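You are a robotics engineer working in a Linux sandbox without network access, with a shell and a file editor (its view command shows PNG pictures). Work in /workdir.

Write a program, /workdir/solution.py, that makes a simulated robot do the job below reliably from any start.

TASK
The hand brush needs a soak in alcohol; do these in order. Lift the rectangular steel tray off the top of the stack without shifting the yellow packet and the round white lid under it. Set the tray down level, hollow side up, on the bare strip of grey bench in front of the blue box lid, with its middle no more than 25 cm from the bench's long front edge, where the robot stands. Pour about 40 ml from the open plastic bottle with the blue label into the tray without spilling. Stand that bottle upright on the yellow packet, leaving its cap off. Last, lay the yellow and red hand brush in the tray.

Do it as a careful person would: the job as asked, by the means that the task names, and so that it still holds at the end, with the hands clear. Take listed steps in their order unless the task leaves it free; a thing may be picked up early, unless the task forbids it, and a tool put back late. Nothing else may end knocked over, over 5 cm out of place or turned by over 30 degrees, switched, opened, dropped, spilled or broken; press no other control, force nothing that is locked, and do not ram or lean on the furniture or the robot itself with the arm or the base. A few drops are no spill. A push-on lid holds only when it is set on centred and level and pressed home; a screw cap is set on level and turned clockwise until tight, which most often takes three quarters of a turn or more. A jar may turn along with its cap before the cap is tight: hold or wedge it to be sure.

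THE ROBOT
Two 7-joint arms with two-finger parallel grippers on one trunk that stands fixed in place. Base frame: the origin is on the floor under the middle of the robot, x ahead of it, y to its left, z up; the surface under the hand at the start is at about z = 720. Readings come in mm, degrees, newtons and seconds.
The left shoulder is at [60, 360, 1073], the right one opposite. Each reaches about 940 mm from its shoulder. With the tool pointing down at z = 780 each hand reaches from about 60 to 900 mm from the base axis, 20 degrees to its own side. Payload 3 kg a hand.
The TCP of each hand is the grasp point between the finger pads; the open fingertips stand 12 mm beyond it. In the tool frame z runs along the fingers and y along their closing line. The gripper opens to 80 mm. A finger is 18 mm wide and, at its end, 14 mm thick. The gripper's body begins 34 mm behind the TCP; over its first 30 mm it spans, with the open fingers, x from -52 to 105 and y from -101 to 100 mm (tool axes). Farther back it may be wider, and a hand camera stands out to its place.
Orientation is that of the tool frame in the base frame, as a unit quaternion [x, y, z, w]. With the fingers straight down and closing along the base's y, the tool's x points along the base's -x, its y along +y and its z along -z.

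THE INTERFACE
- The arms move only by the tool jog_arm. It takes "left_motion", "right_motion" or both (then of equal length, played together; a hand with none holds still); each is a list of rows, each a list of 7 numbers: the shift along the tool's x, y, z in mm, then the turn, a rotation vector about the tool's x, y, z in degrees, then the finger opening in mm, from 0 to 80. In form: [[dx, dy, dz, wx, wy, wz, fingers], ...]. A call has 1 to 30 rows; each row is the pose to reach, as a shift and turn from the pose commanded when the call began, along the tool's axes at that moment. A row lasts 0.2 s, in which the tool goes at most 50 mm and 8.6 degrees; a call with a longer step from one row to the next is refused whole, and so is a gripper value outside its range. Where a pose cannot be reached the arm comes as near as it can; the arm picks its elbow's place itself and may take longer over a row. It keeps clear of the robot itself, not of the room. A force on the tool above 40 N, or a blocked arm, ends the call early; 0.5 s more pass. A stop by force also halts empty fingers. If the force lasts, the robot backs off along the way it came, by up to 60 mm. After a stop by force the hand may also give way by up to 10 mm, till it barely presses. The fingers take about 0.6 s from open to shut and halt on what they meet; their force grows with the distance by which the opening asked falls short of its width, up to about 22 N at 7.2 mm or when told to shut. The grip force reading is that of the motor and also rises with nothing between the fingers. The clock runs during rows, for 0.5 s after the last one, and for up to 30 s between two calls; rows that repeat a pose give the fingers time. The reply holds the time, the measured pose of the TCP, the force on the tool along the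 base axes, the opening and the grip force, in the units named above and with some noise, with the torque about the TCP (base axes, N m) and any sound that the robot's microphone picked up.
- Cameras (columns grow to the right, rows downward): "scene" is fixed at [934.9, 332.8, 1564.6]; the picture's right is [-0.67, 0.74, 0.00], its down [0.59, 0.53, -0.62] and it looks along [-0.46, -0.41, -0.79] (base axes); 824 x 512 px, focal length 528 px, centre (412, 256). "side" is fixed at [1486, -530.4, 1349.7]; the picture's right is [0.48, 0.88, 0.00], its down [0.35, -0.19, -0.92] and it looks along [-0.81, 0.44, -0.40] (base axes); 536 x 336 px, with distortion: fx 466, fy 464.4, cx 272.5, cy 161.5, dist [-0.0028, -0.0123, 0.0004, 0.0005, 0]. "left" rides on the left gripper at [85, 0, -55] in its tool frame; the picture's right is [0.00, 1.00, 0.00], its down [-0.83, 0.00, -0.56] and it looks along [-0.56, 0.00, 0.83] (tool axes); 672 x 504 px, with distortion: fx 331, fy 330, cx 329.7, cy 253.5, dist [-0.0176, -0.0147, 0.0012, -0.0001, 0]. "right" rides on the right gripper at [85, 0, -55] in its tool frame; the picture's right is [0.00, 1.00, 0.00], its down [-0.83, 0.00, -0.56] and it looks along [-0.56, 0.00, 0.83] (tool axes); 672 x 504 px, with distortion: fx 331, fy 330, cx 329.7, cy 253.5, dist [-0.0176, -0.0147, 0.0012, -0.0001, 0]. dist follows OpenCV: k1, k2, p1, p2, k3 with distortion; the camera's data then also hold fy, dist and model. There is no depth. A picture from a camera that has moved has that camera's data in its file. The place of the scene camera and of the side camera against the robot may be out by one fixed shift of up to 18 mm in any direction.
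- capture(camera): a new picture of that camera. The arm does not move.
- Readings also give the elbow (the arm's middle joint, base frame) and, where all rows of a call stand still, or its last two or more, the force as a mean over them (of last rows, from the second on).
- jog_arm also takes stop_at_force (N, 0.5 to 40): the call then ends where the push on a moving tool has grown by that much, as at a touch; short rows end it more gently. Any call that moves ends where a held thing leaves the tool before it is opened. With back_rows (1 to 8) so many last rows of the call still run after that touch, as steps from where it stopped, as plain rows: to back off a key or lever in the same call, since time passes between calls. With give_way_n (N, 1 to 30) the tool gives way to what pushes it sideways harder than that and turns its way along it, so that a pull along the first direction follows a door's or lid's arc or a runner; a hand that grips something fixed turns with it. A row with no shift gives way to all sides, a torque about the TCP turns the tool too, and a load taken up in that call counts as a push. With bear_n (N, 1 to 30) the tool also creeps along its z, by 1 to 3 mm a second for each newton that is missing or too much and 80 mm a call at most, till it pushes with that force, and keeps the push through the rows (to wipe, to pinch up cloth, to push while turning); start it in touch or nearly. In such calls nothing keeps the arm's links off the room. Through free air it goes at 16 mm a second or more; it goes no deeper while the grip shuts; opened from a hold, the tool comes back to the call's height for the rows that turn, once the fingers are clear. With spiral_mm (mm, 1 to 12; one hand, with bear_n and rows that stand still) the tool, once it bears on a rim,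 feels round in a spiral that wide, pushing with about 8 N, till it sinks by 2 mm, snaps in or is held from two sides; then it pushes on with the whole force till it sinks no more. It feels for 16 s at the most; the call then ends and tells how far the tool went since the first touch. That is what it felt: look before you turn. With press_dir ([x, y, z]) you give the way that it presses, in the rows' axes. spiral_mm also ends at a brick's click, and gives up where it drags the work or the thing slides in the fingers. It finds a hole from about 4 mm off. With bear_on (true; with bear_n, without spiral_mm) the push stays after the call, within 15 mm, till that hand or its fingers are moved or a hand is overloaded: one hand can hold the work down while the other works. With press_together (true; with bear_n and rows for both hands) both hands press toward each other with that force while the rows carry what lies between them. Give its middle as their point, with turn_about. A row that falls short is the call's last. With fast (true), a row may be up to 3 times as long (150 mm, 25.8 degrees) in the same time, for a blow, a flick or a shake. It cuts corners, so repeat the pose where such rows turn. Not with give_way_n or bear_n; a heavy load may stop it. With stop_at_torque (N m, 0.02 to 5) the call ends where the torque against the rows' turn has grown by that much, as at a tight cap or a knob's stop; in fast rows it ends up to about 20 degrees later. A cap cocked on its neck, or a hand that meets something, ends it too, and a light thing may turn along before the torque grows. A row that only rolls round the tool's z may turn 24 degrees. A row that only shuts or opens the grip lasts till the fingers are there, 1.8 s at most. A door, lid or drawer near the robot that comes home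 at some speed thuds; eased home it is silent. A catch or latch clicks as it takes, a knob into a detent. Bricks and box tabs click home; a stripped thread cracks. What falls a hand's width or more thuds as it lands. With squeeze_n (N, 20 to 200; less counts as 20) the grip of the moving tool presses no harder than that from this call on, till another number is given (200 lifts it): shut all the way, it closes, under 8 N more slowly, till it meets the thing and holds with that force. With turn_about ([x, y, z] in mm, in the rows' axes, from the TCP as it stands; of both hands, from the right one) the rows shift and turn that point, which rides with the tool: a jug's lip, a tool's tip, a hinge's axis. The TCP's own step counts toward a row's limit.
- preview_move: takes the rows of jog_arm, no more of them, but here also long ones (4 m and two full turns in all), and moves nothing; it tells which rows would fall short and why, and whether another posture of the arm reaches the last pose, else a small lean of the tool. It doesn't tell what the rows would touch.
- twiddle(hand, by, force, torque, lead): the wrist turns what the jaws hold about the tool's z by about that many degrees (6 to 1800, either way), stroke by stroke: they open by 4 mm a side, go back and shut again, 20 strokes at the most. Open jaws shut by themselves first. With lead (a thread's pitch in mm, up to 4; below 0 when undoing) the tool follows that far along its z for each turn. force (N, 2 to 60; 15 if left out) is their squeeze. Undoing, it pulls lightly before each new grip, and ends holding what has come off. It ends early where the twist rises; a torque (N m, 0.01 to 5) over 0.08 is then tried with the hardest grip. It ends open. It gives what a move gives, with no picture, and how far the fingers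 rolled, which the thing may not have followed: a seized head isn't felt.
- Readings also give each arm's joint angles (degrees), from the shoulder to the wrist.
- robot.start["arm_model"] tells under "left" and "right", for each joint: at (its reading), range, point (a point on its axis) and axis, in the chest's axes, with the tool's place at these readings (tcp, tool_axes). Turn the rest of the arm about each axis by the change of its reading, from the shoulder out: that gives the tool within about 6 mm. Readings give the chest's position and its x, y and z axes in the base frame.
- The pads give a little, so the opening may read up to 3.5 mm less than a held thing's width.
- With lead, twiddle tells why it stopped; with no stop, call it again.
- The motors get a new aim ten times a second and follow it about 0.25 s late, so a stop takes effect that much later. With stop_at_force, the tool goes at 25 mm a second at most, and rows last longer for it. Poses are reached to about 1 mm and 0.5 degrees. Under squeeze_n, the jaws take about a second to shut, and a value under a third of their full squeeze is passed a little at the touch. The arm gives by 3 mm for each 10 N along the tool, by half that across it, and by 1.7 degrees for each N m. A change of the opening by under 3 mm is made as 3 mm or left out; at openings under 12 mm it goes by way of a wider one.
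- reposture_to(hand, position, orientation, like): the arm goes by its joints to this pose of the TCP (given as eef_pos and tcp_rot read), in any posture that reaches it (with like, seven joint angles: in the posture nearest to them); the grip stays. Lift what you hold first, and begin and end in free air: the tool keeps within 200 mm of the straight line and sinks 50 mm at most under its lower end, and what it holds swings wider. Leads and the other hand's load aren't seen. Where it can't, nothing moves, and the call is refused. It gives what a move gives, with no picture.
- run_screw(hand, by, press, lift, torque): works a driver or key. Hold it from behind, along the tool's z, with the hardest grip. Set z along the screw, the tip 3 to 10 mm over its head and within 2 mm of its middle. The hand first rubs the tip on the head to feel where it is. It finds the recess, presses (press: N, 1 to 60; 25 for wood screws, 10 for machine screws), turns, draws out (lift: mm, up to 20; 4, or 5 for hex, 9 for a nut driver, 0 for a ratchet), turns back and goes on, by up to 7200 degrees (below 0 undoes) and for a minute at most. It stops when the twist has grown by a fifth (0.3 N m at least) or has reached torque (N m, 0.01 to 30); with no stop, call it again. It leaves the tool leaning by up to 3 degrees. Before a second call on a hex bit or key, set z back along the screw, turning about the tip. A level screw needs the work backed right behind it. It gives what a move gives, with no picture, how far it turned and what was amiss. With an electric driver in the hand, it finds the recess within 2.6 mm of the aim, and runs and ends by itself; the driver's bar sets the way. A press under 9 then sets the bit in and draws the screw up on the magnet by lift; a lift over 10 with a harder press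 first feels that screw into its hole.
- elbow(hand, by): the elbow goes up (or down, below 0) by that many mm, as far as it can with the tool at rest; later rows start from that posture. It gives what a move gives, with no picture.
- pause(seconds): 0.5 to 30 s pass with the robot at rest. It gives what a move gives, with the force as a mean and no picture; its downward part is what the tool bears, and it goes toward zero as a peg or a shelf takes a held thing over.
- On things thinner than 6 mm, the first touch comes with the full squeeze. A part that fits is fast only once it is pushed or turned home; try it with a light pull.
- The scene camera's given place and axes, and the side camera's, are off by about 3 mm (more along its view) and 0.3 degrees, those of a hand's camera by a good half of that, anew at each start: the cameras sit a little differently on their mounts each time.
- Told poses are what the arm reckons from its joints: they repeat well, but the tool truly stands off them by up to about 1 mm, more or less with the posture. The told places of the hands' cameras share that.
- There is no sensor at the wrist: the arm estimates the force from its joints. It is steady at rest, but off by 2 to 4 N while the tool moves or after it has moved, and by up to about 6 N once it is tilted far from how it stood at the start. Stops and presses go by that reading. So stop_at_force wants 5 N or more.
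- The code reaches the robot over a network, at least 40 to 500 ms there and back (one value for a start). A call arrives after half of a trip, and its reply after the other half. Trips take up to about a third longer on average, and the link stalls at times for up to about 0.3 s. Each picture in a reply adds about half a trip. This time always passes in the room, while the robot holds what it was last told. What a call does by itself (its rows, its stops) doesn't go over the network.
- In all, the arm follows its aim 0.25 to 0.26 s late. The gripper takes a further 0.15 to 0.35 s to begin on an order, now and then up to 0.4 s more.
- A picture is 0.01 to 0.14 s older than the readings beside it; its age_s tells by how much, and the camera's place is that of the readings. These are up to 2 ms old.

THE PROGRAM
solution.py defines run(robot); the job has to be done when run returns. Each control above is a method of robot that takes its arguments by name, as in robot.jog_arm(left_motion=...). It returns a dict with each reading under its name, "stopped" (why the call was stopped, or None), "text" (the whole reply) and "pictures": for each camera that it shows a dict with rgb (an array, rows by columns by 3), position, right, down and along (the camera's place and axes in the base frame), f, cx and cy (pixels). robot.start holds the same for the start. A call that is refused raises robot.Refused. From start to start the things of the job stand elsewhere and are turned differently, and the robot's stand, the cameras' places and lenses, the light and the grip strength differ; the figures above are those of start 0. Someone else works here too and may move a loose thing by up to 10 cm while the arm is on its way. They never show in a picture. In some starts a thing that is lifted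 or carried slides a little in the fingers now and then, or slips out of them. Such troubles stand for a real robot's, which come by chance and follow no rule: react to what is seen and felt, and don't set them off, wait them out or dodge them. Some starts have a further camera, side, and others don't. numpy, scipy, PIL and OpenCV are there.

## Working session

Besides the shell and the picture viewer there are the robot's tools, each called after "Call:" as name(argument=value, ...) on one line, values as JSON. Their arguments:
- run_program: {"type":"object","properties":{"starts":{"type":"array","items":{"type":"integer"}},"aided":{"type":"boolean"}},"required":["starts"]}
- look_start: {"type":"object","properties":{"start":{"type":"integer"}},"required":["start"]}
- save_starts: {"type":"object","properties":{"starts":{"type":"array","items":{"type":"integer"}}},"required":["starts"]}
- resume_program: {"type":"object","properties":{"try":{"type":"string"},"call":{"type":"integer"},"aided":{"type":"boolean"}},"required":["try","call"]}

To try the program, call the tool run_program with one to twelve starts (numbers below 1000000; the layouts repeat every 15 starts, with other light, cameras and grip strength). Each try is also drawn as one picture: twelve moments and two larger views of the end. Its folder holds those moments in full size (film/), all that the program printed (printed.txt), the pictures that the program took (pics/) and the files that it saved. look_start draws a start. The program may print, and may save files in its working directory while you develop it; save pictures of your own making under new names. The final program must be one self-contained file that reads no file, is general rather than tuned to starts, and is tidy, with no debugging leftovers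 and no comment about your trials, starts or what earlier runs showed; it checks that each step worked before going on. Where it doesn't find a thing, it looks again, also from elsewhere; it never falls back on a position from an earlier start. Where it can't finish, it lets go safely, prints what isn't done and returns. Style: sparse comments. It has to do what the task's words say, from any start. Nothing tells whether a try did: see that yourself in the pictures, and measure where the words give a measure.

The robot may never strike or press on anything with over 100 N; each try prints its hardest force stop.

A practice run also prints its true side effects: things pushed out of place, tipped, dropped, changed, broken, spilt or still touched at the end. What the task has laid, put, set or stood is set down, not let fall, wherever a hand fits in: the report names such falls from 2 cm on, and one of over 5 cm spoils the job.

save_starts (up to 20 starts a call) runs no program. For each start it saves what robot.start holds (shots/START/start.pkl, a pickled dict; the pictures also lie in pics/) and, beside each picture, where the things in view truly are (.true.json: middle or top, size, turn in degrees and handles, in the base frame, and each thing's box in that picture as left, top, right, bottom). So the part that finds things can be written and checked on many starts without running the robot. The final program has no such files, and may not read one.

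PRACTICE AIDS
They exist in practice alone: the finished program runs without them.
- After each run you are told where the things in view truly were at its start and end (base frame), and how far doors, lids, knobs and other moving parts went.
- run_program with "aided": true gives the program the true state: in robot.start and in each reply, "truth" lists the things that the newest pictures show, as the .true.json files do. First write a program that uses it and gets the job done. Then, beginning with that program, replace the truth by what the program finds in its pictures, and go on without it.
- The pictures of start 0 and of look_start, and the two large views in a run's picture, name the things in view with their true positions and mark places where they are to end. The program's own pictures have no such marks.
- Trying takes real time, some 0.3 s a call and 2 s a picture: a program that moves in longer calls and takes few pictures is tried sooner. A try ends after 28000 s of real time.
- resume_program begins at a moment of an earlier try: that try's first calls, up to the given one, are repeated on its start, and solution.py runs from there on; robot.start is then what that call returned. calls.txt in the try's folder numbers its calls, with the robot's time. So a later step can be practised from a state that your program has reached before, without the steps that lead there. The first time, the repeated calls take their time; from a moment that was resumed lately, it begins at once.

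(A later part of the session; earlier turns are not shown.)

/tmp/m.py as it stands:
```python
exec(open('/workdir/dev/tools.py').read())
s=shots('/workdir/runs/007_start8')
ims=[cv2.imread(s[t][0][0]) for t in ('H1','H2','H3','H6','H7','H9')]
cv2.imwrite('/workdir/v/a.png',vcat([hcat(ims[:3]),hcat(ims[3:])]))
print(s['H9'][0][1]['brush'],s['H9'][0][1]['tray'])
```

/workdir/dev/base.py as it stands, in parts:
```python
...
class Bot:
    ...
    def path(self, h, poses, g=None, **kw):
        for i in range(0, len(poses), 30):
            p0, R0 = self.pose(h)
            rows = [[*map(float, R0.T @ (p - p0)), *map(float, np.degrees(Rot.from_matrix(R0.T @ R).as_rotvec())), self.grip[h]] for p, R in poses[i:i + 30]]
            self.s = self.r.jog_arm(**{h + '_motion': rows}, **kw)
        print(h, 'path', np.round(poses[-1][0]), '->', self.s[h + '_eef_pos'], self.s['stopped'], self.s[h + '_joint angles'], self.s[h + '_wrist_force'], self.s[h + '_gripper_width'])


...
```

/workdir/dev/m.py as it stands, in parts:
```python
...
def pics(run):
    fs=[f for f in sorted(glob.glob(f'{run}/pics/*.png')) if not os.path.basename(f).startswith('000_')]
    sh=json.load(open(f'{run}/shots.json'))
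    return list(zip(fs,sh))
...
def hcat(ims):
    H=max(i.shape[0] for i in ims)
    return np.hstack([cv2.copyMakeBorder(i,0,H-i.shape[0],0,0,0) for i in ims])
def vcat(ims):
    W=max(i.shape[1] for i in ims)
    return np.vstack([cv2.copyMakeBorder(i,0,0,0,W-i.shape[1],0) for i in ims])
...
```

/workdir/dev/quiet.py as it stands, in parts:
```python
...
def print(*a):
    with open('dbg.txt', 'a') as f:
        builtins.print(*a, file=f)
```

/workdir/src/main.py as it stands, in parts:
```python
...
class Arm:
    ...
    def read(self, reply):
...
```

```bash
cd /workdir; sed -n 760,1100p src/main.py; cat build.sh; cat src/debug.py; cat src/inject_slip.py; cat src/inject_brush.py
```

```text
            if len(views) > 1:
                self.foot = snap(views, standing_bottle, self.foot, [3, 3, 1])[0]
        else:
            if arm.grasp(47, 58):
                self.signs = [level_signs(view, self.foot) for view in views]
                return True
        arm.follow(way[::-1], step=20)
        return False

    def bottle_heading(self):
        depth = (self.foot - self.edge) @ self.across
        return bearing(self.across) + np.interp(depth, [10, 160, 240, 330], [112, 90, 72, 45])

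    def take_bottle(self):
        for _ in range(5):
            heading = self.bottle_heading()
            if self.approach_bottle(heading):
                self.bottle = HeldBottle(self.right, self.foot, heading)
                self.bottle.check()
                self.right.move(self.right.p + 15 * UP, step=5)
                self.right.move(*self.bottle.hand_for(at_height(self.foot, CARRY_HEIGHT), rot(UP, heading)), step=12)
                self.bottle.check()
                return
            self.locate_bottle()
        raise Failed('the bottle could not be gripped')

    def put_bottle_back(self):
        if tilt_of(self.bottle.pose()[1]) > 15:
            self.tip(0, 3.7)
        self.carry_bottle(at_height(self.foot, CARRY_HEIGHT), self.bottle_heading())
        self.set_bottle_down(self.ground(self.foot), self.bottle_heading())

    def with_bottle(self, action):
        """Does the action with the bottle in hand, taking it anew if it slips out or comes loose."""
        for _ in range(8):
            try:
                if self.bottle is None:
                    self.take_bottle()
                if not self.bottle.loose():
                    return action()
                self.put_bottle_back()
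            except Loose:
                pass
            except Dropped:
                self.foot, self.bottle = self.ground(self.bottle.pose()[0]), None
                self.right.shed(80, self.foot[2] + 90)
                self.right.move(self.right.p + 130 * UP)
                self.locate_bottle()
        raise Failed('the bottle keeps slipping')

    def carry_bottle(self, foot, heading):
        """Carries the bottle upright, round the back of the stack rather than over it."""
        here, axes = self.bottle.pose()
        spots = [foot]
        if min(apart(here, self.stack), apart(foot, self.stack)) > 60:
            a, b = bearing(here - self.stack), bearing(foot - self.stack)
            turns = sorted((t for t in (-45, 0, 45) if min(a, b) + 10 < t < max(a, b) - 10), reverse=bool(a > b))
            spots = [at_height(self.stack + 140 * flat(t), foot[2]) for t in turns] + spots
        headings = np.linspace(bearing(axes[:, 0]), heading, len(spots) + 1)[1:]
        self.right.follow([self.bottle.hand_for(p, rot(UP, h)) for p, h in zip(spots, headings)], step=20, turn=4)

    def watch_from(self, offset):
        p = at_height(self.tray, 945) + [15, 150, 0] + offset
        if np.linalg.norm(p - self.left.p) > 15:
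            self.left.go(p, downward(-90))

    def watch_tray(self):
        """Looks for the tray on the bench with the left hand; tells how far it has moved."""
        for offset in ([0, 0, 0], [70, 0, 30], [-20, 30, 70]):
            self.watch_from(offset)
            found = find_tray([self.left.look()], self.tray, 130, [BENCH + RIM_HEIGHT], least=0.33)
            if found:
                moved = apart(found[0], self.tray)
                self.tray, self.tray_axes = found
                return moved
        raise Failed('the tray is not where it was set down')

    def pouring(self, tilt):
        """The bottle's pose at this tilt: upright beside the tray, and from 50 degrees on with its lip over it."""
        ahead = flat(POUR_HEADING)
        axes = rot(UP, POUR_HEADING) @ rot([0, 1, 0], tilt)
        floor = 24 if apart(self.tray - 155 * ahead, self.stack) > 110 else 50
        t, early = math.radians(tilt), max(0, 1 - tilt / 50)
        z = max(150 * math.cos(t) + 13 * math.sin(t) + floor, 42) + 32 * early
        lip = at_height(self.tray, BENCH + z) - (5 + 100 * early) * ahead
        return lip - axes @ [14, 0, 150], axes

    def tilt_now(self):
        axis = self.bottle.pose()[1][:, 2]
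        return math.degrees(math.atan2(axis @ flat(POUR_HEADING), axis[2]))

    def tip(self, end, pace):
        start = self.tilt_now()
        tilts = np.linspace(start, end, math.ceil(abs(end - start) / pace) + 1)
        self.right.follow([self.bottle.hand_for(*self.pouring(t)) for t in (*tilts[1:], end)], step=20, turn=4.5)

    def drain(self, goal):
        """Tips the bottle to the goal tilt and lets it run out; gives up if it slides in the fingers."""
        for short, pace in ((36, 4), (20, 2), (8, 1.5), (4.5, 0.6), (2.3, 0.4), (0.7, 0.4), (0.15, 0.4), (0, 0.4)):
            if goal - short > self.tilt_now() + 0.15:
                self.tip(goal - short, pace)
                self.bottle.check()
            if self.bottle.slid or short == 36 and self.watch_tray() > 8:
                return False
        self.right.pause(5)
        self.bottle.check()
        return not self.bottle.slid

    def settled_signs(self):
        """Holds the bottle upright and looks at its level."""
        self.bottle.check()
        self.right.move(*self.bottle.hand_for(*self.pouring(0)), step=10, turn=2)
        self.right.pause(2)
        return [self.bottle.level_signs() for _ in range(2)]

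    def dose(self):
        self.watch_tray()
        self.carry_bottle(self.pouring(0)[0], POUR_HEADING)
        for _ in range(4):
            self.signs += self.settled_signs()
            self.first_level = self.first_level or read_level(self.signs)
            if self.first_level:
                break
        else:
            raise Failed('the level in the bottle cannot be read')
        wanted = self.first_level - DOSE_ML / ML_PER_MM
        goal = tilt_leaving(wanted)
        for _ in range(8):
            if self.bottle.loose():
                raise Loose('the bottle hangs loose in the fingers')
            drained = self.drain(goal)
            self.tip(0, 3.7)
            level = read_level(self.settled_signs(), wanted - 12, self.first_level + 3)
            missing = (level - wanted) * ML_PER_MM if level else 0 if drained else DOSE_ML
            if missing < (6 if drained else 1):
                return level or wanted
            if drained:
                goal += min(1.0, 0.7 * (tilt_leaving(wanted) - tilt_leaving(level)))
        raise Failed('too little ran out of the bottle')

    def pour(self):
        level = self.with_bottle(self.dose)
        print(f'Poured about {(self.first_level - level) * ML_PER_MM:.0f} ml.')

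    def set_bottle_down(self, spot, heading):
        """Stands the bottle on the spot and backs off; gives the pictures taken on the way."""
        arm, upright = self.right, rot(UP, heading)
        self.bottle.check()
        arm.move(*self.bottle.hand_for(spot + 9 * UP, upright), step=8, turn=2)
        self.bottle.check()
        arm.lower(*self.bottle.hand_for(spot, upright))
        arm.set_fingers(80)
        self.bottle, p, views = None, arm.p, []
        for back, up in ((60, 5), (110, 25), (150, 30)):
            arm.move(p - back * flat(heading) + up * UP, step=15)
            views.append(arm.look())
        return views

    def bring_to_packet(self):
        spot = at_height(self.stack, PACKET_TOP)
        for offset in ([0, 0, 0], [0, 0, 0], [60, 0, 50], [-20, -30, 80], [0, -70, 110]):
            self.carry_bottle(at_height(spot, CARRY_HEIGHT), STAND_HEADING)
            self.watch_from(offset)
            packet = find_packet(self.left.look(), spot)
            if packet is not None and apart(packet, spot) < 12:
                break
            spot = spot if packet is None else packet
        else:
            raise Failed('the yellow packet was not found')
        return spot, self.set_bottle_down(spot, STAND_HEADING)

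    def stand_bottle(self):
        spot, views = self.with_bottle(self.bring_to_packet)
        foot, fit = snap(views, standing_bottle, spot, [4, 4, 1])
        self.right.go(*RIGHT_PARK)
        if fit < 0.22 or apart(foot, spot) > 15:
            raise Failed('the bottle is not seen upright on the packet')

    def locate_brush(self, near):
        """The brush's grip and head direction, and the view that shows them."""
        arm = self.left
        for lookout in (None, ([560, 180, 1060], downward(-10, 5)), ([480, 300, 1070], downward(-60)),
                        ([640, 60, 1040], downward(-30))):
            if lookout:
                arm.travel(*lookout)
                found = find_brush(arm.look(), np.array([650, 150, BENCH + BRUSH_TOP]), 450)
                near = found and found[0]
            if near is None:
                continue
            poses = [(at_height(near + [dx, -15, 0], 925), downward(-10)) for dx in (-35, 20, -90, -140)]
            for pose in [pose for pose in poses if pose[0][0] > 370 and arm.reaches(*pose)][:1]:
                arm.travel(*pose)
                view = arm.look()
                found = find_brush(view, at_height(near, BENCH + BRUSH_TOP), 220)
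                if found:
                    return *found, view
        raise Failed('the brush was not found')

    def brush_grasp(self, grip, head):
        """The hand's pose across the brush's head, slanted no more than its reach demands."""
        middle = grip + 32 * head - 2.5 * UP
        outward = unit(at_height(middle - self.left.chain.points[1], 0))
        side = np.sign(np.cross(head, -UP) @ outward)
        ways = sorted((1, -1), key=lambda s: abs(wrapped(bearing(s * head) + 50)))
        slants = [(12, 7), (13, 12), (15, 13), (17, 14), (20, 14)]
        if apart(middle, self.left.chain.points[1]) < 600:
            slants.insert(0, (0, 0))
        for lean, swing in slants:
            for way in ways:
                R = rot(head, lean * side) @ downward(bearing(way * head), swing)
                tips = grid([-9, 9], [-35, 35], [12]) @ R[2]
                p = middle - R[:, 2] * (max(1 - tips.min(), 17) - BRUSH_TOP + 2.5) / -R[2, 2]
                if self.left.reaches(p + 3 * outward, R):
                    return p, R
        raise Failed('the brush is out of reach')

    def take_brush(self, grip, head, first):
        """Closes in on the brush and grips it; gives its grip's middle and its head's direction."""
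        arm = self.left
        for back, opening in ((120, 80), (45, 42)):
            p, R = self.brush_grasp(grip, head)
            arm.opening = opening
            arm.move(p - back * R[:, 2], R, step=25)
            view = arm.look()
            found = find_brush(view, grip, 160)
            if not found:
                return None
            rays = np.array([(point - v.pos) / (point - v.pos)[2] for point, v in ((grip, first), (found[0], view))])
            split = rays[0] - rays[1]
            rise = split @ (found[0] - grip) / (split @ split + 0.02)
            rise = np.clip(rise, BENCH + BRUSH_TOP - grip[2], 60) if abs(rise) > 9 else 0
            grip, before = found[0] + rise * rays[1], grip + rise * rays[0]
            if apart(grip, before) > 8 or found[1] @ head < 0.97:
                return None
            head = found[1]
        arm.move(*self.brush_grasp(grip, head), step=6, stop_at_force=12)
        return (grip, head) if arm.grasp(20, 40) else None

    def bristle_side(self):
        """For a brush that is held by its faces: along which sign of the tool's y the bristles point."""
        spots = grid(np.arange(-20, 20.0), np.arange(-11, 12.0), [0])
        view = self.left.look()
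        back = sample(view.coloured(['red', 'yellow']), view.project(self.left.p + spots @ self.left.R.T))
        return -np.sign(back @ spots[:, 1])

    def carry_brush(self, grip, head):
        arm = self.left
        lengthwise = self.tray_axes[:, 0] * np.sign(self.tray_axes[1, 0] * (arm.R[:, 0] @ head))
        turn = rot(UP, bearing(lengthwise) - bearing(head))
        goal = at_height(self.tray, BENCH + BRUSH_TOP + 3) - 54 * lengthwise + turn @ (arm.p - grip)
        R = turn @ arm.R
        axis, lean = np.cross(UP, R[:, 1]), math.degrees(math.asin(R[2, 1]))
        # The brush may settle flat against the leaning pads, so half of the lean is taken back.
        rolls = [lean / 2]
        if arm.width < 26:
            # It lay on its side; set down leaning, it sinks onto its bristles.
            side = self.bristle_side()
            goal = at_height(goal - 8 * side * R[:, 1], BENCH + 32)
            rolls = [lean + side * roll for roll in (24, 19, 14) if arm.reaches(goal, rot(axis, lean + side * roll) @ R)] + rolls
        R = rot(axis, rolls[0]) @ R
        arm.move(arm.p + 20 * UP, step=6)
        arm.move(arm.p - 80 * arm.R[:, 2], step=15)
        short = (arm.p - goal) * min(1, 120 / (apart(arm.p, goal) + 1))
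        arm.follow([(at_height(goal + short, arm.p[2]), R), (goal + 28 * UP, R), (goal + 14 * UP, R)], step=22)
        arm.lower(goal, R)

    def brush_in_tray(self):
        self.left.go(at_height(self.tray + [0, 30, 0], 930), downward(-90))
        found = find_brush(self.left.look(), self.tray + 11 * UP, 160)
        if not found:
            return False
        grip, head = found
        middle, tip = (np.abs((grip + d * head - self.tray) @ self.tray_axes) for d in (30, 105))
        return max(middle[0] / 45, middle[1] / 25, tip[0] / 62, tip[1] / 32) < 1

    def lay_brush(self):
        arm, near = self.left, None
        self.watch_tray()
        for _ in range(6):
            grip, head, view = self.locate_brush(near)
            held, near = self.take_brush(grip, head, view), grip
            if held:
                try:
                    self.carry_brush(*held)
                    arm.set_fingers(44)
                except Dropped:
                    arm.shed(44, BENCH + 23)
                near = arm.p
            arm.withdraw(900)
            if apart(near, self.tray) < 80 and self.brush_in_tray():
                arm.go(*LEFT_PARK)
                return
        raise Failed('the brush did not come to lie in the tray')

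    def let_go(self):
        """Sets down whatever is still held."""
        if self.right.held_width:
            self.put_bottle_back()
        if self.left.held_width:
            self.left.shed(self.left.width + 18, BENCH + 14)
            self.left.withdraw(900)


def run(robot):
    job = Job(robot)
    steps = [('move the tray from the stack to the bench', job.shift_tray), ('pour the alcohol', job.pour),
             ('stand the bottle on the packet', job.stand_bottle), ('lay the brush in the tray', job.lay_brush)]
    for k, (_, step) in enumerate(steps):
        try:
            step()
        except (Failed, robot.Refused) as reason:
            print(f'Stopped: {reason}. Not done: {"; ".join(name for name, _ in steps[k:])}.')
            try:
                job.let_go()
            except (Failed, robot.Refused) as trouble:
                print(f'Could not set everything down: {trouble}.')
            return
    print('All steps are done.')
#!/bin/sh
cd /workdir
if [ "$1" = final ]; then cp src/main.py solution.py; else cat src/main.py src/debug.py $1 > solution.py; fi
python3 -m pyflakes src/main.py 2>/dev/null; python3 -c "import ast;ast.parse(open('solution.py').read())"


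import json as _json, os as _os, pickle as _pickle, sys as _sys
_log = open('dbg.txt', 'a')
def _say(*a):
    print(*a, file=_log, flush=True)
def _fmt(x):
    if isinstance(x, (tuple, list)): return '(' + ', '.join(_fmt(y) for y in x) + ')'
    if isinstance(x, np.ndarray):
        if x.shape == (3, 3): return 'R%s' % np.round(Rot.from_matrix(x).as_euler('ZYX', degrees=True), 1).tolist()
        return str(np.round(x, 2).tolist()) if x.size < 8 else 'arr'
    if isinstance(x, float): return '%.2f' % x
    return 'view' if isinstance(x, View) else str(x)
def _wrap(owner, name):
    f = getattr(owner, name) if not isinstance(owner, dict) else owner[name]
    def g(*a, **k):
        r = f(*a, **k)
        _say('  >', name, _fmt(r))
        return r
    owner.__setitem__(name, g) if isinstance(owner, dict) else setattr(owner, name, g)
for _n in ('find_tray', 'find_bottle', 'find_packet', 'find_brush', 'find_front_edge', 'read_level', 'tilt_leaving'): _wrap(globals(), _n)
for _n in ('tray_grasp', 'carry_tray', 'approach_bottle', 'take_brush', 'brush_in_tray', 'drain', 'watch_tray'): _wrap(Job, _n)
_snap = snap
def snap(*a, **k):
    r = _snap(*a, **k)
    who = _sys._getframe(1).f_code.co_name
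    if who not in ('<listcomp>', 'find_tray', 'find_bottle'): _say('    snap', who, _fmt(r))
    else: _fits.append(round(float(r[1]), 2))
    return r
_fits = []
def _depth():
    n, f = 0, _sys._getframe(1)
    while f: n, f = n + 1, f.f_back
    return n
_read = Arm.read
def _read2(self, reply):
    n = self.name
    if _fits: _say('    fits', sorted(_fits)[::-1][:5]); _fits.clear()
    who = [f for f in (_sys._getframe(i).f_code.co_name for i in range(1, 7) if _depth() > i) if f not in ('follow', 'move', '_read2', 'g')][0]
    if who != 'look': _say(f"{reply['time']:.0f} {n[0]} {who} {np.round(reply[n + '_eef_pos']).astype(int).tolist()} q={np.round(reply[n + '_joint angles']).astype(int).tolist()} w={reply[n + '_gripper_width']:.1f}", str(reply['stopped'] or '')[:90])
    _read(self, reply)
Arm.read = _read2
_look = Arm.look
_shots = []
def _look2(self):
    v = _look(self)
    who = [_sys._getframe(i).f_code.co_name for i in range(1, 4)]
    _shots.append(dict(who=who, hand=self.name, pos=v.pos.tolist(), p=self.p.tolist(), R=self.R.tolist()))
    _json.dump(_shots, open('shots.json', 'w'))
    _say('    pic', len(_shots), self.name)
    return v
Arm.look = _look2
_ls = level_signs
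_walls = []
def level_signs(view, foot, axis=UP):
    wall = arc(26.9 - WALL, 0, bearing(foot - view.pos) + np.arange(-85, 86.0))[:, :3]
    g = sample(view.grey, view.project(foot + wall + LEVELS[::-2, None, None] * axis / axis[2]))
    s = _ls(view, foot, axis)
    _walls.append((np.clip((g - np.median(g)) * 4 + 128, 0, 255).astype(np.uint8), s, _sys._getframe(2).f_code.co_name))
    _pickle.dump(_walls, open('walls.pkl', 'wb'))
    return s
_sbd = Job.set_bottle_down
def _sbd2(self, spot, heading):
    views = _sbd(self, spot, heading)
    foot, fit = _snap(views, standing_bottle, spot, [4, 4, 1])
    _say('FINAL LEVEL', end_level := read_level([level_signs(v, foot) for v in views]))
    return views
Job.set_bottle_down = _sbd2

_lower = Arm.lower
def _lower2(self, p, R):
    if self.name == 'left': self.look()
    return _lower(self, p, R)
Arm.lower = _lower2

_tip = Job.tip
def _tip2(self, end, pace):
    z = self.right.R[:, 2]
    _say('    tilt %.2f hand %.2f slide %.2f -> %.2f' % (self.tilt_now(), math.degrees(math.atan2(-z[2], z @ flat(POUR_HEADING))), self.bottle.slide[3], end))
    return _tip(self, end, pace)
Job.tip = _tip2

_run0 = run
def run(robot):
    rng = np.random.default_rng(int(abs(robot.start['left_eef_pos'][0] * 1000 + robot.start['right_eef_pos'][1] * 77)))
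    plan = {'tray': [rng.uniform(30, 260)], 'bottle': [rng.choice([rng.uniform(8, 40), rng.uniform(40, 330)])], 'brush': [rng.uniform(100, 560)]}
    _say('PLAN', plan)
    state = dict(arm={}, way=0)
    init = Arm.__init__
    def init2(self, r, name, rest):
        init(self, r, name, rest); state['arm'][name] = self
    Arm.__init__ = init2
    class Proxy:
        def __getattr__(self, k): return getattr(robot, k)
        def jog_arm(self, **kw):
            name = 'left' if 'left_motion' in kw else 'right'
            arm, rows = state['arm'][name], kw[name + '_motion']
            w = arm.held_width
            if not w:
                if not any(a.held_width for a in state['arm'].values()): state['way'] = 0
                return robot.jog_arm(**kw)
            thing = 'tray' if w < 8 else 'brush' if w < 45 else 'bottle'
            last = np.zeros(3)
            for k, row in enumerate(rows):
                state['way'] += np.linalg.norm(np.array(row[:3]) - last); last = np.array(row[:3])
                if plan[thing] and state['way'] > plan[thing][0] and 'stop_at_force' not in kw:
                    plan[thing].pop(0)
                    nxt = rows[min(k + 1, len(rows) - 1)]
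                    new = rows[:k] + [row[:6] + [w + 14]] + [nxt[:6] + [w + 14]] + [nxt[:6] + [0]] * 3
                    if len(new) > 30: new = new[:30]
                    reply = robot.jog_arm(**{name + '_motion': new})
                    _say('INJECT', thing, state['way'], reply[name + '_gripper_width'])
                    if reply[name + '_gripper_width'] > 0.8 * w and len(rows) > k + 2:
                        R0 = arm.R
                        Rn = Rot.from_rotvec(nxt[3:6], degrees=True).as_matrix()
                        rest = [[*(Rn.T @ (np.array(r[:3]) - nxt[:3])).tolist(), *Rot.from_matrix(Rn.T @ Rot.from_rotvec(r[3:6], degrees=True).as_matrix()).as_rotvec(degrees=True).tolist(), 0] for r in rows[k + 2:]]
                        reply = robot.jog_arm(**{name + '_motion': rest})
                    return reply
            return robot.jog_arm(**kw)
    _run0(Proxy())

def run(robot):
    job = Job(robot)
    job.left.opening = 80
    for job.tray in (np.array([403, 215, 737.0]), np.array([453, 265, 737.0])):
        pass
    job.tray = np.array([428, 240, 737.0])
    job.lay_brush()
    print('done')
_wrap(Job, 'bristle_side')
```

```bash
cd /workdir; ls runs | tail -20; for s in 32 41; do echo == $s; sed -n 1,75p runs/020_start$s/dbg.txt | grep -v '^    pic' | cut -c1-170; done
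```

```text
015_start43
016_start37
017_start23
017_start24
017_start27
017_start29
017_start30
017_start32
017_start38
017_start40
018_start40
019_start33
020_start21
020_start22
020_start29
020_start30
020_start32
020_start38
020_start41
020_start43
== 32
PLAN {'tray': [150.39766825466364], 'bottle': [np.float64(21.138648196862565)], 'brush': [214.7525879828372]}
0 l __init__ [492, 274, 1077] q=[4, -19, 7, 138, 2, 61, 9] w=80.0 
0 r __init__ [569, -246, 1083] q=[7, -5, 5, 122, 0, 62, 12] w=80.0 
3 r travel [401, -582, 1006] q=[-36, 21, -18, 116, 42, 118, 23] w=80.0 
4 l travel [400, 60, 1040] q=[21, -9, 17, 132, 11, 67, 33] w=80.0 
6 r travel [507, -449, 984] q=[-23, 29, -7, 105, 40, 116, 26] w=80.0 
9 l travel [420, 20, 1000] q=[29, -7, 12, 140, 17, 40, -61] w=80.0 
    snap calibrate ([0.62, 0.09, -0.44], 0.56)
    snap calibrate ([-2.67, 1.66, 1.09], 0.54)
  > find_tray ([431.4, 49.05, 776.69], R[-90.4, -0.4, -0.6])
  > find_front_edge ([290.4, 49.05, 720.0], [1.0, 0.0, 0.0])
  > find_bottle [391.99, -253.79, 717.73]
    fits [0.45, 0.27, 0.27, 0.27, 0.26]
14 l go [432, 50, 941] q=[27, 1, 13, 139, -1, 40, -50] w=80.0 
  > find_tray ([429.14, 50.7, 778.62], R[-90.1, -0.0, -1.0])
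    snap shift_tray ([387.15, -246.17, 711.16], 0.44)
  > tray_grasp (([385.69, 50.75, 781.39], R[89.9, 0.0, 173.0]), ([411.9, 264.05, 739.0], R[90.0, 0.0, 172.0]))
    fits [0.77, 0.74, 0.38, 0.38, 0.36]
16 l go [386, 50, 941] q=[29, -7, 16, 150, -6, 32, -41] w=25.6 
18 l carry_tray [379, 52, 826] q=[29, 12, 12, 149, -27, 16, -23] w=25.6 
    snap carry_tray ([429.34, 51.24, 779.01, -90.11, -0.02, 0.23], 0.60)
20 l carry_tray [386, 51, 782] q=[34, 21, 4, 146, -38, 9, -15] w=25.6 
21 l set_fingers [386, 50, 783] q=[35, 21, 4, 146, -38, 9, -14] w=2.6 
23 l carry_tray [386, 51, 807] q=[30, 16, 10, 148, -31, 13, -21] w=2.2 
INJECT tray 162.3335113974336 0.0
27 l carry_tray [405, 205, 809] q=[16, 9, 1, 161, -38, 4, -35] w=0.0 
  > carry_tray False
28 l set_fingers [405, 205, 809] q=[16, 9, 1, 161, -38, 4, -35] w=24.0 
30 l withdraw [400, 205, 849] q=[11, -1, 12, 165, -16, 10, -52] w=24.0 
31 l withdraw [425, 205, 900] q=[14, -9, 10, 161, -4, 21, -63] w=24.0 
32 l go [448, 205, 940] q=[15, -10, 7, 152, 2, 38, -69] w=79.7 
  > find_tray ([444.21, 194.56, 736.41], R[-89.9, -0.4, 0.8])
    snap shift_tray ([387.16, -246.08, 711.37], 0.48)
  > tray_grasp (([487.68, 194.68, 739.04], R[90.1, 0.4, -172.8]), ([498.9, 264.05, 739.0], R[90.0, 0.0, -172.0]))
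    fits [0.75, 0.74, 0.42, 0.41, 0.4]
34 l go [487, 195, 940] q=[14, -1, 6, 139, 4, 48, -72] w=25.9 
36 l carry_tray [493, 195, 783] q=[16, 22, 4, 138, 3, 26, -73] w=25.9 
    snap carry_tray ([446.83, 196.87, 732.12, -86.54, -2.29, 0.44], 0.07)
  > carry_tray False
38 l set_fingers [493, 195, 783] q=[16, 22, 4, 139, 3, 26, -73] w=22.7 
40 l withdraw [498, 195, 823] q=[16, 16, 4, 139, 3, 31, -73] w=22.7 
41 l withdraw [523, 195, 900] q=[14, 9, 4, 134, 3, 44, -73] w=22.7 
42 l go [445, 195, 940] q=[17, -10, 7, 151, 2, 38, -68] w=80.0 
  > find_tray ([509.96, 200.44, 735.37], R[-90.2, -0.7, 0.6])
    snap shift_tray ([387.03, -245.94, 711.32], 0.47)
  > tray_grasp (([553.44, 200.3, 737.83], R[89.8, 0.7, -172.6]), ([498.9, 264.05, 739.0], R[90.0, -0.0, -172.0]))
    fits [0.76, 0.73, 0.57, 0.46, 0.42]
45 l go [553, 200, 940] q=[14, 9, 4, 127, 3, 51, -75] w=25.9 
46 l carry_tray [560, 200, 783] q=[13, 29, 4, 126, 1, 32, -75] w=25.9 
    snap carry_tray ([510.59, 201.19, 737.43, -90.25, 0.24, -0.26], 0.59)
48 l carry_tray [554, 201, 738] q=[14, 35, 3, 126, 3, 27, -76] w=25.9 
50 l set_fingers [553, 201, 739] q=[14, 34, 3, 125, 3, 28, -76] w=2.6 
53 l carry_tray [553, 200, 808] q=[14, 24, 3, 128, 2, 34, -75] w=2.6 
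54 l carry_tray [499, 264, 808] q=[10, 17, 2, 141, 2, 29, -80] w=2.6 
56 l carry_tray [499, 264, 756] q=[10, 26, 2, 139, 2, 23, -80] w=2.6 
60 l lower [500, 265, 739] q=[9, 29, 3, 138, 2, 22, -81] w=2.6 stopped in row 16 (left hand): the force on the tool changed by as much as was asked; the 
  > carry_tray True
63 l set_fingers [499, 265, 739] q=[9, 29, 3, 138, 2, 23, -81] w=24.6 
64 l withdraw [504, 264, 777] q=[9, 23, 2, 139, 2, 26, -80] w=24.6 
66 l withdraw [528, 265, 900] q=[8, 8, 3, 136, 2, 44, -80] w=24.6 
67 l go [456, 264, 939] q=[9, -11, 4, 153, 2, 38, -78] w=79.4 
== 41
PLAN {'tray': [193.96901167247066], 'bottle': [np.float64(213.2929869957365)], 'brush': [105.1124545581047]}
0 l __init__ [618, 196, 1084] q=[12, 5, 5, 110, 0, 65, 17] w=80.0 
0 r __init__ [614, -228, 1045] q=[8, 5, 5, 116, 0, 59, 14] w=80.0 
2 r travel [400, -582, 1006] q=[-36, 21, -19, 116, 42, 118, 23] w=80.0 
4 l travel [399, 60, 1040] q=[22, -9, 16, 132, 11, 67, 33] w=80.0 
5 r travel [506, -450, 984] q=[-23, 28, -7, 105, 40, 116, 26] w=80.0 
8 l travel [420, 20, 1000] q=[30, -7, 12, 140, 16, 40, -60] w=80.0 
    snap calibrate ([0.01, -0.06, -0.58], 0.49)
    snap calibrate ([3.46, 1.17, 0.4], 0.44)
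  > find_tray ([379.0, -1.06, 777.97], R[-90.0, -0.5, -0.6])
  > find_front_edge ([238.0, -1.06, 720.0], [1.0, 0.0, 0.0])
  > find_bottle [286.42, -349.46, 721.47]
    fits [0.83, 0.43, 0.43, 0.3, 0.26]
15 l go [379, -1, 940] q=[31, 0, 17, 140, 0, 40, -41] w=80.0 
  > find_tray ([378.76, -0.11, 779.64], R[-89.7, -0.1, 0.9])
    snap shift_tray ([291.22, -351.84, 725.82], 0.47)
  > tray_grasp (([422.23, 0.09, 782.3], R[90.3, 0.1, -172.9]), ([446.5, 213.94, 739.0], R[90.0, 0.0, -172.0]))
    fits [0.78, 0.78, 0.78, 0.78, 0.46]
17 l go [423, 0, 940] q=[28, 7, 15, 130, 5, 48, -49] w=26.5 
18 l carry_tray [427, 0, 826] q=[29, 22, 14, 130, 0, 34, -48] w=26.5 
    snap carry_tray ([379.5, -0.18, 780.49, -90.1, 0.2, -0.2], 0.67)
20 l carry_tray [422, 0, 782] q=[30, 27, 12, 130, -2, 28, -46] w=26.5 
22 l set_fingers [423, 1, 784] q=[30, 27, 13, 130, -2, 28, -46] w=2.5 
24 l carry_tray [422, 0, 808] q=[30, 24, 14, 131, -1, 30, -46] w=2.2 
INJECT tray 201.43826861372577 0.0
28 l carry_tray [445, 194, 810] q=[12, 14, 10, 147, 1, 27, -69] w=0.0 
  > carry_tray False
29 l set_fingers [445, 194, 810] q=[12, 14, 10, 147, 1, 27, -69] w=24.0 
31 l withdraw [450, 194, 849] q=[11, 8, 11, 147, 2, 33, -70] w=24.0 
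32 l withdraw [475, 194, 900] q=[10, 3, 11, 142, 3, 42, -71] w=24.0 
33 l go [401, 194, 940] q=[14, -17, 13, 159, 6, 38, -69] w=80.0 
  > find_tray ([400.76, 179.4, 736.76], R[-89.8, -0.4, 0.8])
    snap shift_tray ([291.07, -351.73, 725.45], 0.47)
  > tray_grasp (([444.23, 179.61, 739.33], R[90.2, 0.4, -172.8]), ([446.5, 213.94, 739.0], R[90.0, -0.0, -172.0]))
    fits [0.79, 0.79, 0.57, 0.56, 0.51]
36 l go [444, 180, 939] q=[13, -6, 12, 146, 6, 47, -70] w=25.8 
38 l carry_tray [449, 180, 785] q=[13, 19, 10, 145, 0, 23, -67] w=25.8 
    snap carry_tray ([403.43, 180.46, 739.62, -86.64, 1.6, 3.17], 0.04)
  > carry_tray False
39 l set_fingers [449, 180, 784] q=[13, 19, 10, 145, 0, 23, -67] w=25.8 
41 l withdraw [455, 180, 824] q=[12, 13, 11, 146, 2, 29, -68] w=25.8 
42 l withdraw [480, 180, 900] q=[11, 4, 12, 141, 3, 42, -70] w=25.8 
43 l go [400, 180, 939] q=[14, -16, 15, 158, 6, 38, -67] w=80.0 
  > find_tray ([494.84, 181.89, 736.68], R[-91.6, 0.1, 0.0])
    snap shift_tray ([290.8, -351.56, 725.41], 0.45)
  > tray_grasp (([538.33, 180.67, 738.69], R[88.4, -0.1, -172.0]), ([446.5, 213.94, 739.0], R[90.0, 0.0, -172.0]))
    fits [0.79, 0.78, 0.78, 0.78, 0.77]
46 l go [539, 180, 940] q=[10, 8, 10, 128, 1, 52, -72] w=26.0 
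48 l carry_tray [545, 180, 783] q=[13, 28, 7, 127, -2, 33, -72] w=26.0 
    snap carry_tray ([495.18, 182.26, 738.9, -91.83, 0.27, -0.05], 0.70)
50 l carry_tray [538, 181, 738] q=[13, 34, 6, 127, -3, 27, -71] w=26.0 
51 l set_fingers [538, 181, 740] q=[13, 34, 6, 126, -2, 28, -71] w=2.5 
54 l carry_tray [538, 181, 808] q=[12, 24, 8, 130, -2, 34, -70] w=2.5 
56 l carry_tray [446, 214, 808] q=[10, 13, 10, 148, 1, 26, -72] w=2.5 
58 l carry_tray [446, 214, 755] q=[11, 23, 8, 146, -1, 18, -70] w=2.5 
61 l lower [446, 214, 742] q=[11, 26, 8, 145, -2, 18, -70] w=2.5 stopped in row 12 (left hand): the force on the tool changed by as much as was asked; the 
  > carry_tray True
63 l set_fingers [446, 214, 741] q=[11, 26, 7, 145, -2, 17, -70] w=24.5 
64 l withdraw [452, 214, 781] q=[10, 19, 9, 146, -1, 23, -71] w=24.5 
66 l withdraw [476, 213, 900] q=[8, 2, 11, 143, 3, 42, -74] w=24.5 
68 l go [404, 214, 939] q=[11, -18, 13, 160, 6, 38, -72] w=79.8 
```

```bash
cd /workdir; ls runs/020_start32 runs/020_start32/film; cat runs/020_start32/printed.txt; head -60 runs/020_start32/calls.txt | cut -c1-200; cat dev/m.py; cat dev/sum.py
```

```text
runs/020_start32:
calls.txt
dbg.txt
film
film.png
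pics
printed.txt
shots.json
solution.py
walls.pkl

runs/020_start32/film:
00_0s.png
01_20s.png
02_38s.png
03_50s.png
04_70s.png
05_87s.png
06_104s.png
07_128s.png
08_157s.png
09_176s.png
10_210s.png
11_241s.png
Poured about 39 ml.
All steps are done.
1 2.8 s reposture_to
2 4.2 s reposture_to
3 4.2 s capture
4 4.4 s capture
5 5.7 s reposture_to
6 8.7 s reposture_to
7 8.8 s capture
8 8.9 s capture
9 14.5 s jog_arm
10 14.6 s capture
11 15.4 s capture
12 16.5 s jog_arm
13 17.9 s jog_arm
14 18.0 s capture
15 19.7 s jog_arm
16 21.4 s jog_arm
17 23.0 s jog_arm
18 26.6 s jog_arm
19 28.2 s jog_arm
20 29.9 s jog_arm
21 30.9 s jog_arm
22 31.9 s jog_arm
23 32.0 s capture
24 32.9 s capture
25 34.5 s jog_arm
26 36.5 s jog_arm
27 36.6 s capture
28 37.9 s jog_arm
29 39.5 s jog_arm
30 40.6 s jog_arm
31 42.4 s jog_arm
32 42.6 s capture
33 43.4 s capture
34 44.9 s jog_arm
35 46.5 s jog_arm
36 46.6 s capture
37 48.3 s jog_arm
38 49.9 s jog_arm
39 52.9 s jog_arm
40 54.5 s jog_arm
41 56.4 s jog_arm
42 56.5 s capture
43 60.3 s jog_arm
44 62.7 s jog_arm
45 64.1 s jog_arm
46 65.5 s jog_arm
47 67.2 s jog_arm
48 67.3 s capture
49 69.7 s jog_arm
50 71.3 s jog_arm
51 71.4 s capture
52 73.4 s jog_arm
53 73.5 s capture
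54 74.8 s jog_arm
55 74.9 s capture
56 76.4 s jog_arm
57 76.5 s capture
58 78.8 s jog_arm
59 79.1 s capture
60 81.2 s jog_arm
import sys,json,glob,pickle,os
exec(open('/workdir/src/main.py').read())
np.set_printoptions(precision=1,suppress=True,linewidth=200)
def loadpic(f):
    d=json.load(open(f[:-4]+'.json'));d['rgb']=cv2.imread(f)[:,:,::-1];return d
def load(f): return View(loadpic(f))
def pics(run):
    fs=[f for f in sorted(glob.glob(f'{run}/pics/*.png')) if not os.path.basename(f).startswith('000_')]
    sh=json.load(open(f'{run}/shots.json'))
    return list(zip(fs,sh))
def view_of(f,s):
    v=load(f);v.pos=np.array(s['pos']);v.tool=np.array(s['p']),np.array(s['R']);return v
def hcat(ims):
    H=max(i.shape[0] for i in ims)
    return np.hstack([cv2.copyMakeBorder(i,0,H-i.shape[0],0,0,0) for i in ims])
def vcat(ims):
    W=max(i.shape[1] for i in ims)
    return np.vstack([cv2.copyMakeBorder(i,0,0,0,W-i.shape[1],0) for i in ims])
def dots(v,pts,im=None,col=(0,255,0)):
    im=np.ascontiguousarray(v.rgb[:,:,::-1]).astype(np.uint8) if im is None else im
    for p in v.project(pts[:,:3]): cv2.circle(im,tuple(np.round(p).astype(int).tolist()),1,col,-1)
    return im
import sys,re,glob
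for r in sorted(sum([glob.glob(a) for a in sys.argv[1:]],[]),key=lambda r:(r.split('_')[0],int(r.split('start')[1]))):
    try: t=open(r+'/dbg.txt').read()
    except OSError: continue
    lv=re.findall(r'read_level (\S+)',t);fin=re.findall(r'FINAL LEVEL (\S+)',t)
    tips=re.findall(r'tilt (\S+) hand (\S+) slide (\S+) -> 0.00',t)
    first=[l for l in lv if l!='None'][:1]
    ml=(float(first[0])-float(fin[-1]))*2.067 if first and fin and fin[-1]!='None' else float('nan')
    print(r.split('/')[-1],'ml %.0f'%ml,'levels',','.join(lv),'goal',re.findall(r'tilt_leaving (\S+)',t)[:1],'tips',[(a,c) for a,b,c in tips],
      'tries t%d b%d br%d'%tuple(len(re.findall('> '+k,t)) for k in('carry_tray','approach_bottle','take_brush')),'drops',t.count('left the tool'),'bw',re.findall(r' l (?:carry_brush|lower) .* w=([1-9]\d\.\d)',t)[::4])
```

```bash
cd /workdir; python3 - <<'E'
exec(open('dev/m.py').read())
rows=[]
for s in (32,41):
    P=pics(f'runs/020_start{s}')
    sel=[(f,sh) for f,sh in P if sh['hand']=='left'][4:7]
    rows.append(hcat([cv2.resize(cv2.imread(f),None,fx=.7,fy=.7) for f,sh in sel]))
    print([ (os.path.basename(f),np.round(sh['p']).tolist()) for f,sh in sel])
cv2.imwrite('v/a.png',vcat(rows))
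E
grep -H 'watch_tray' runs/01[4-9]*/dbg.txt runs/020*/dbg.txt | awk '$NF>3' 
```

```text
[('028_left.png', [448.0, 205.0, 940.0]), ('032_left.png', [493.0, 195.0, 783.0]), ('038_left.png', [445.0, 195.0, 940.0])]
[('028_left.png', [401.0, 194.0, 940.0]), ('032_left.png', [449.0, 180.0, 785.0]), ('038_left.png', [400.0, 180.0, 939.0])]
runs/018_start40/dbg.txt:  > watch_tray 35.19
runs/019_start33/dbg.txt:  > watch_tray 36.33
```

View /workdir/v/a.png

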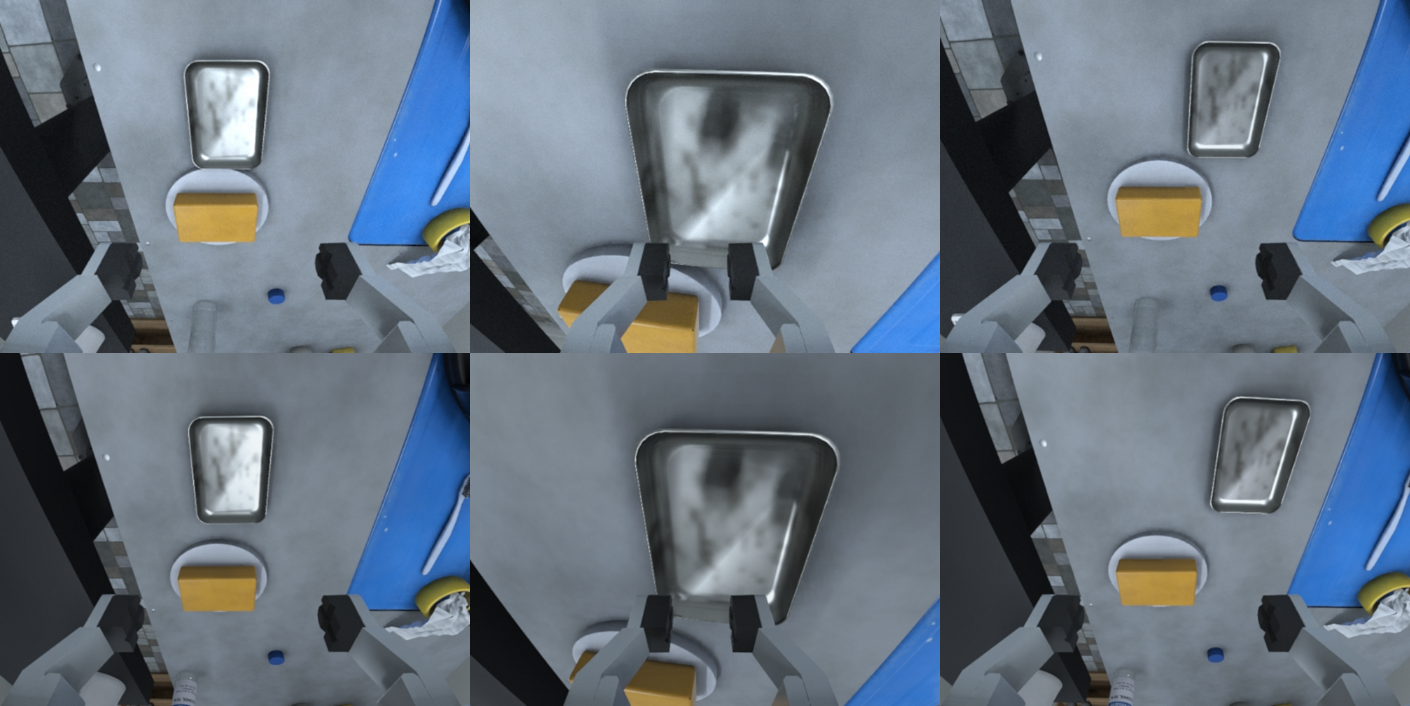

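```bash
cd /workdir; python3 dev/sum.py 'runs/01[456]*' | cut -c1-230; for s in 32 41; do grep -h 'find_brush\|take_brush\|find_bottle\|watch_tray' runs/01[45]_start$s/dbg.txt | cut -c1-120; echo; done
```

```text
014_start30 ml 38 levels 57.00,36.75,38.75 goal ['87.92'] tips [('87.93', '0.27')] tries t1 b1 br1 drops 0 bw ['29.1', '29.1']
015_start31 ml 44 levels 62.25,40.00,41.00 goal ['86.73'] tips [('87.09', '0.29')] tries t1 b2 br1 drops 1 bw ['29.0', '29.0']
015_start32 ml 37 levels 61.75,42.75,43.75 goal ['86.84'] tips [('86.74', '0.08')] tries t1 b1 br1 drops 0 bw ['29.1', '29.1']
015_start33 ml 38 levels 66.00,65.25,46.50,47.50 goal ['85.90'] tips [('75.81', '-0.86'), ('85.95', '-0.94')] tries t1 b1 br2 drops 1 bw ['29.0', '22.8']
015_start34 ml 36 levels 78.00,61.25,60.75 goal ['83.30'] tips [('83.26', '-2.30')] tries t1 b3 br4 drops 3 bw ['29.2', '29.2', '29.2']
015_start35 ml 41 levels 74.25,53.50,54.25 goal ['84.10'] tips [('84.04', '-3.84')] tries t1 b1 br1 drops 0 bw ['29.4', '29.4']
015_start36 ml 38 levels 61.25,41.00,43.00 goal ['86.95'] tips [('87.12', '0.12')] tries t1 b1 br2 drops 1 bw ['29.2', '28.6']
015_start37 ml 29 levels 64.00,63.00,44.50,55.50,None,48.25,48.00,48.25,48.25,50.00 goal ['86.34'] tips [('62.86', '4.18'), ('85.19', '7.44'), ('58.47', '18.36'), ('50.19', '18.63'), ('44.01', '24.36'), ('49.98', '24.29'), ('66.77
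015_start38 ml 35 levels 62.75,44.50,46.00 goal ['86.62'] tips [('86.52', '0.11')] tries t1 b1 br1 drops 0 bw ['29.1', '29.1']
015_start39 ml 42 levels 71.50,49.50,51.00 goal ['84.70'] tips [('84.86', '-1.66')] tries t3 b1 br1 drops 2 bw ['29.1', '29.1']
015_start40 ml 39 levels 64.50,44.50,45.50 goal ['86.23'] tips [('86.06', '0.17')] tries t1 b1 br1 drops 0 bw ['29.5', '29.5']
015_start41 ml 44 levels 79.00,56.25,57.50 goal ['83.08'] tips [('83.30', '0.10')] tries t1 b1 br1 drops 0 bw ['29.2', '29.2']
015_start43 ml 40 levels 67.50,48.25,48.25 goal ['85.57'] tips [('85.54', '-0.12')] tries t1 b1 br1 drops 0 bw ['29.4', '29.4']
016_start37 ml 42 levels 64.50,44.00,44.25 goal ['86.23'] tips [('86.41', '0.10')] tries t1 b1 br1 drops 0 bw ['29.2']
  > find_bottle [391.99, -253.79, 717.73]
  > watch_tray 1.06
  > watch_tray 0.16
  > watch_tray 0.52
  > find_brush ([856.9, 139.99, 742.0], [0.3, -0.95, -0.0])
  > find_brush ([859.39, 142.02, 742.0], [0.3, -0.95, -0.0])
124 l take_brush [835, 128, 857] q=[5, 56, 16, 72, -15, 37, -51] w=79.7 
  > find_brush ([859.1, 141.39, 742.0], [0.3, -0.95, -0.0])
126 l take_brush [856, 116, 786] q=[8, 70, 15, 55, -15, 39, -53] w=41.6 
  > find_brush ([859.85, 141.71, 742.0], [0.3, -0.95, -0.0])
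128 l take_brush [869, 112, 742] q=[12, 85, 14, 34, -14, 45, -55] w=41.6 
  > take_brush ([859.85, 141.71, 742.0], [0.3, -0.95, -0.0])
  > find_brush ([452.37, 317.5, 747.51], [-0.01, -1.0, -0.0])

  > find_bottle [286.42, -349.46, 721.47]
  > watch_tray 2.16
  > watch_tray 0.24
  > watch_tray 0.23
  > find_brush ([806.41, 89.23, 742.0], [0.3, -0.95, -0.0])
  > find_brush ([807.99, 90.17, 742.0], [0.3, -0.95, -0.0])
128 l take_brush [789, 67, 858] q=[14, 52, 11, 77, -17, 39, -42] w=79.2 
  > find_brush ([809.6, 90.15, 742.0], [0.3, -0.95, -0.0])
130 l take_brush [808, 62, 785] q=[15, 64, 10, 65, -17, 39, -43] w=42.2 
  > find_brush ([810.33, 89.49, 742.0], [0.3, -0.95, -0.0])
132 l take_brush [819, 60, 741] q=[16, 73, 10, 54, -17, 40, -43] w=42.5 
  > take_brush ([810.33, 89.49, 742.0], [0.3, -0.95, -0.0])
  > find_brush ([400.46, 264.16, 746.72], [-0.0, -1.0, -0.0])
```

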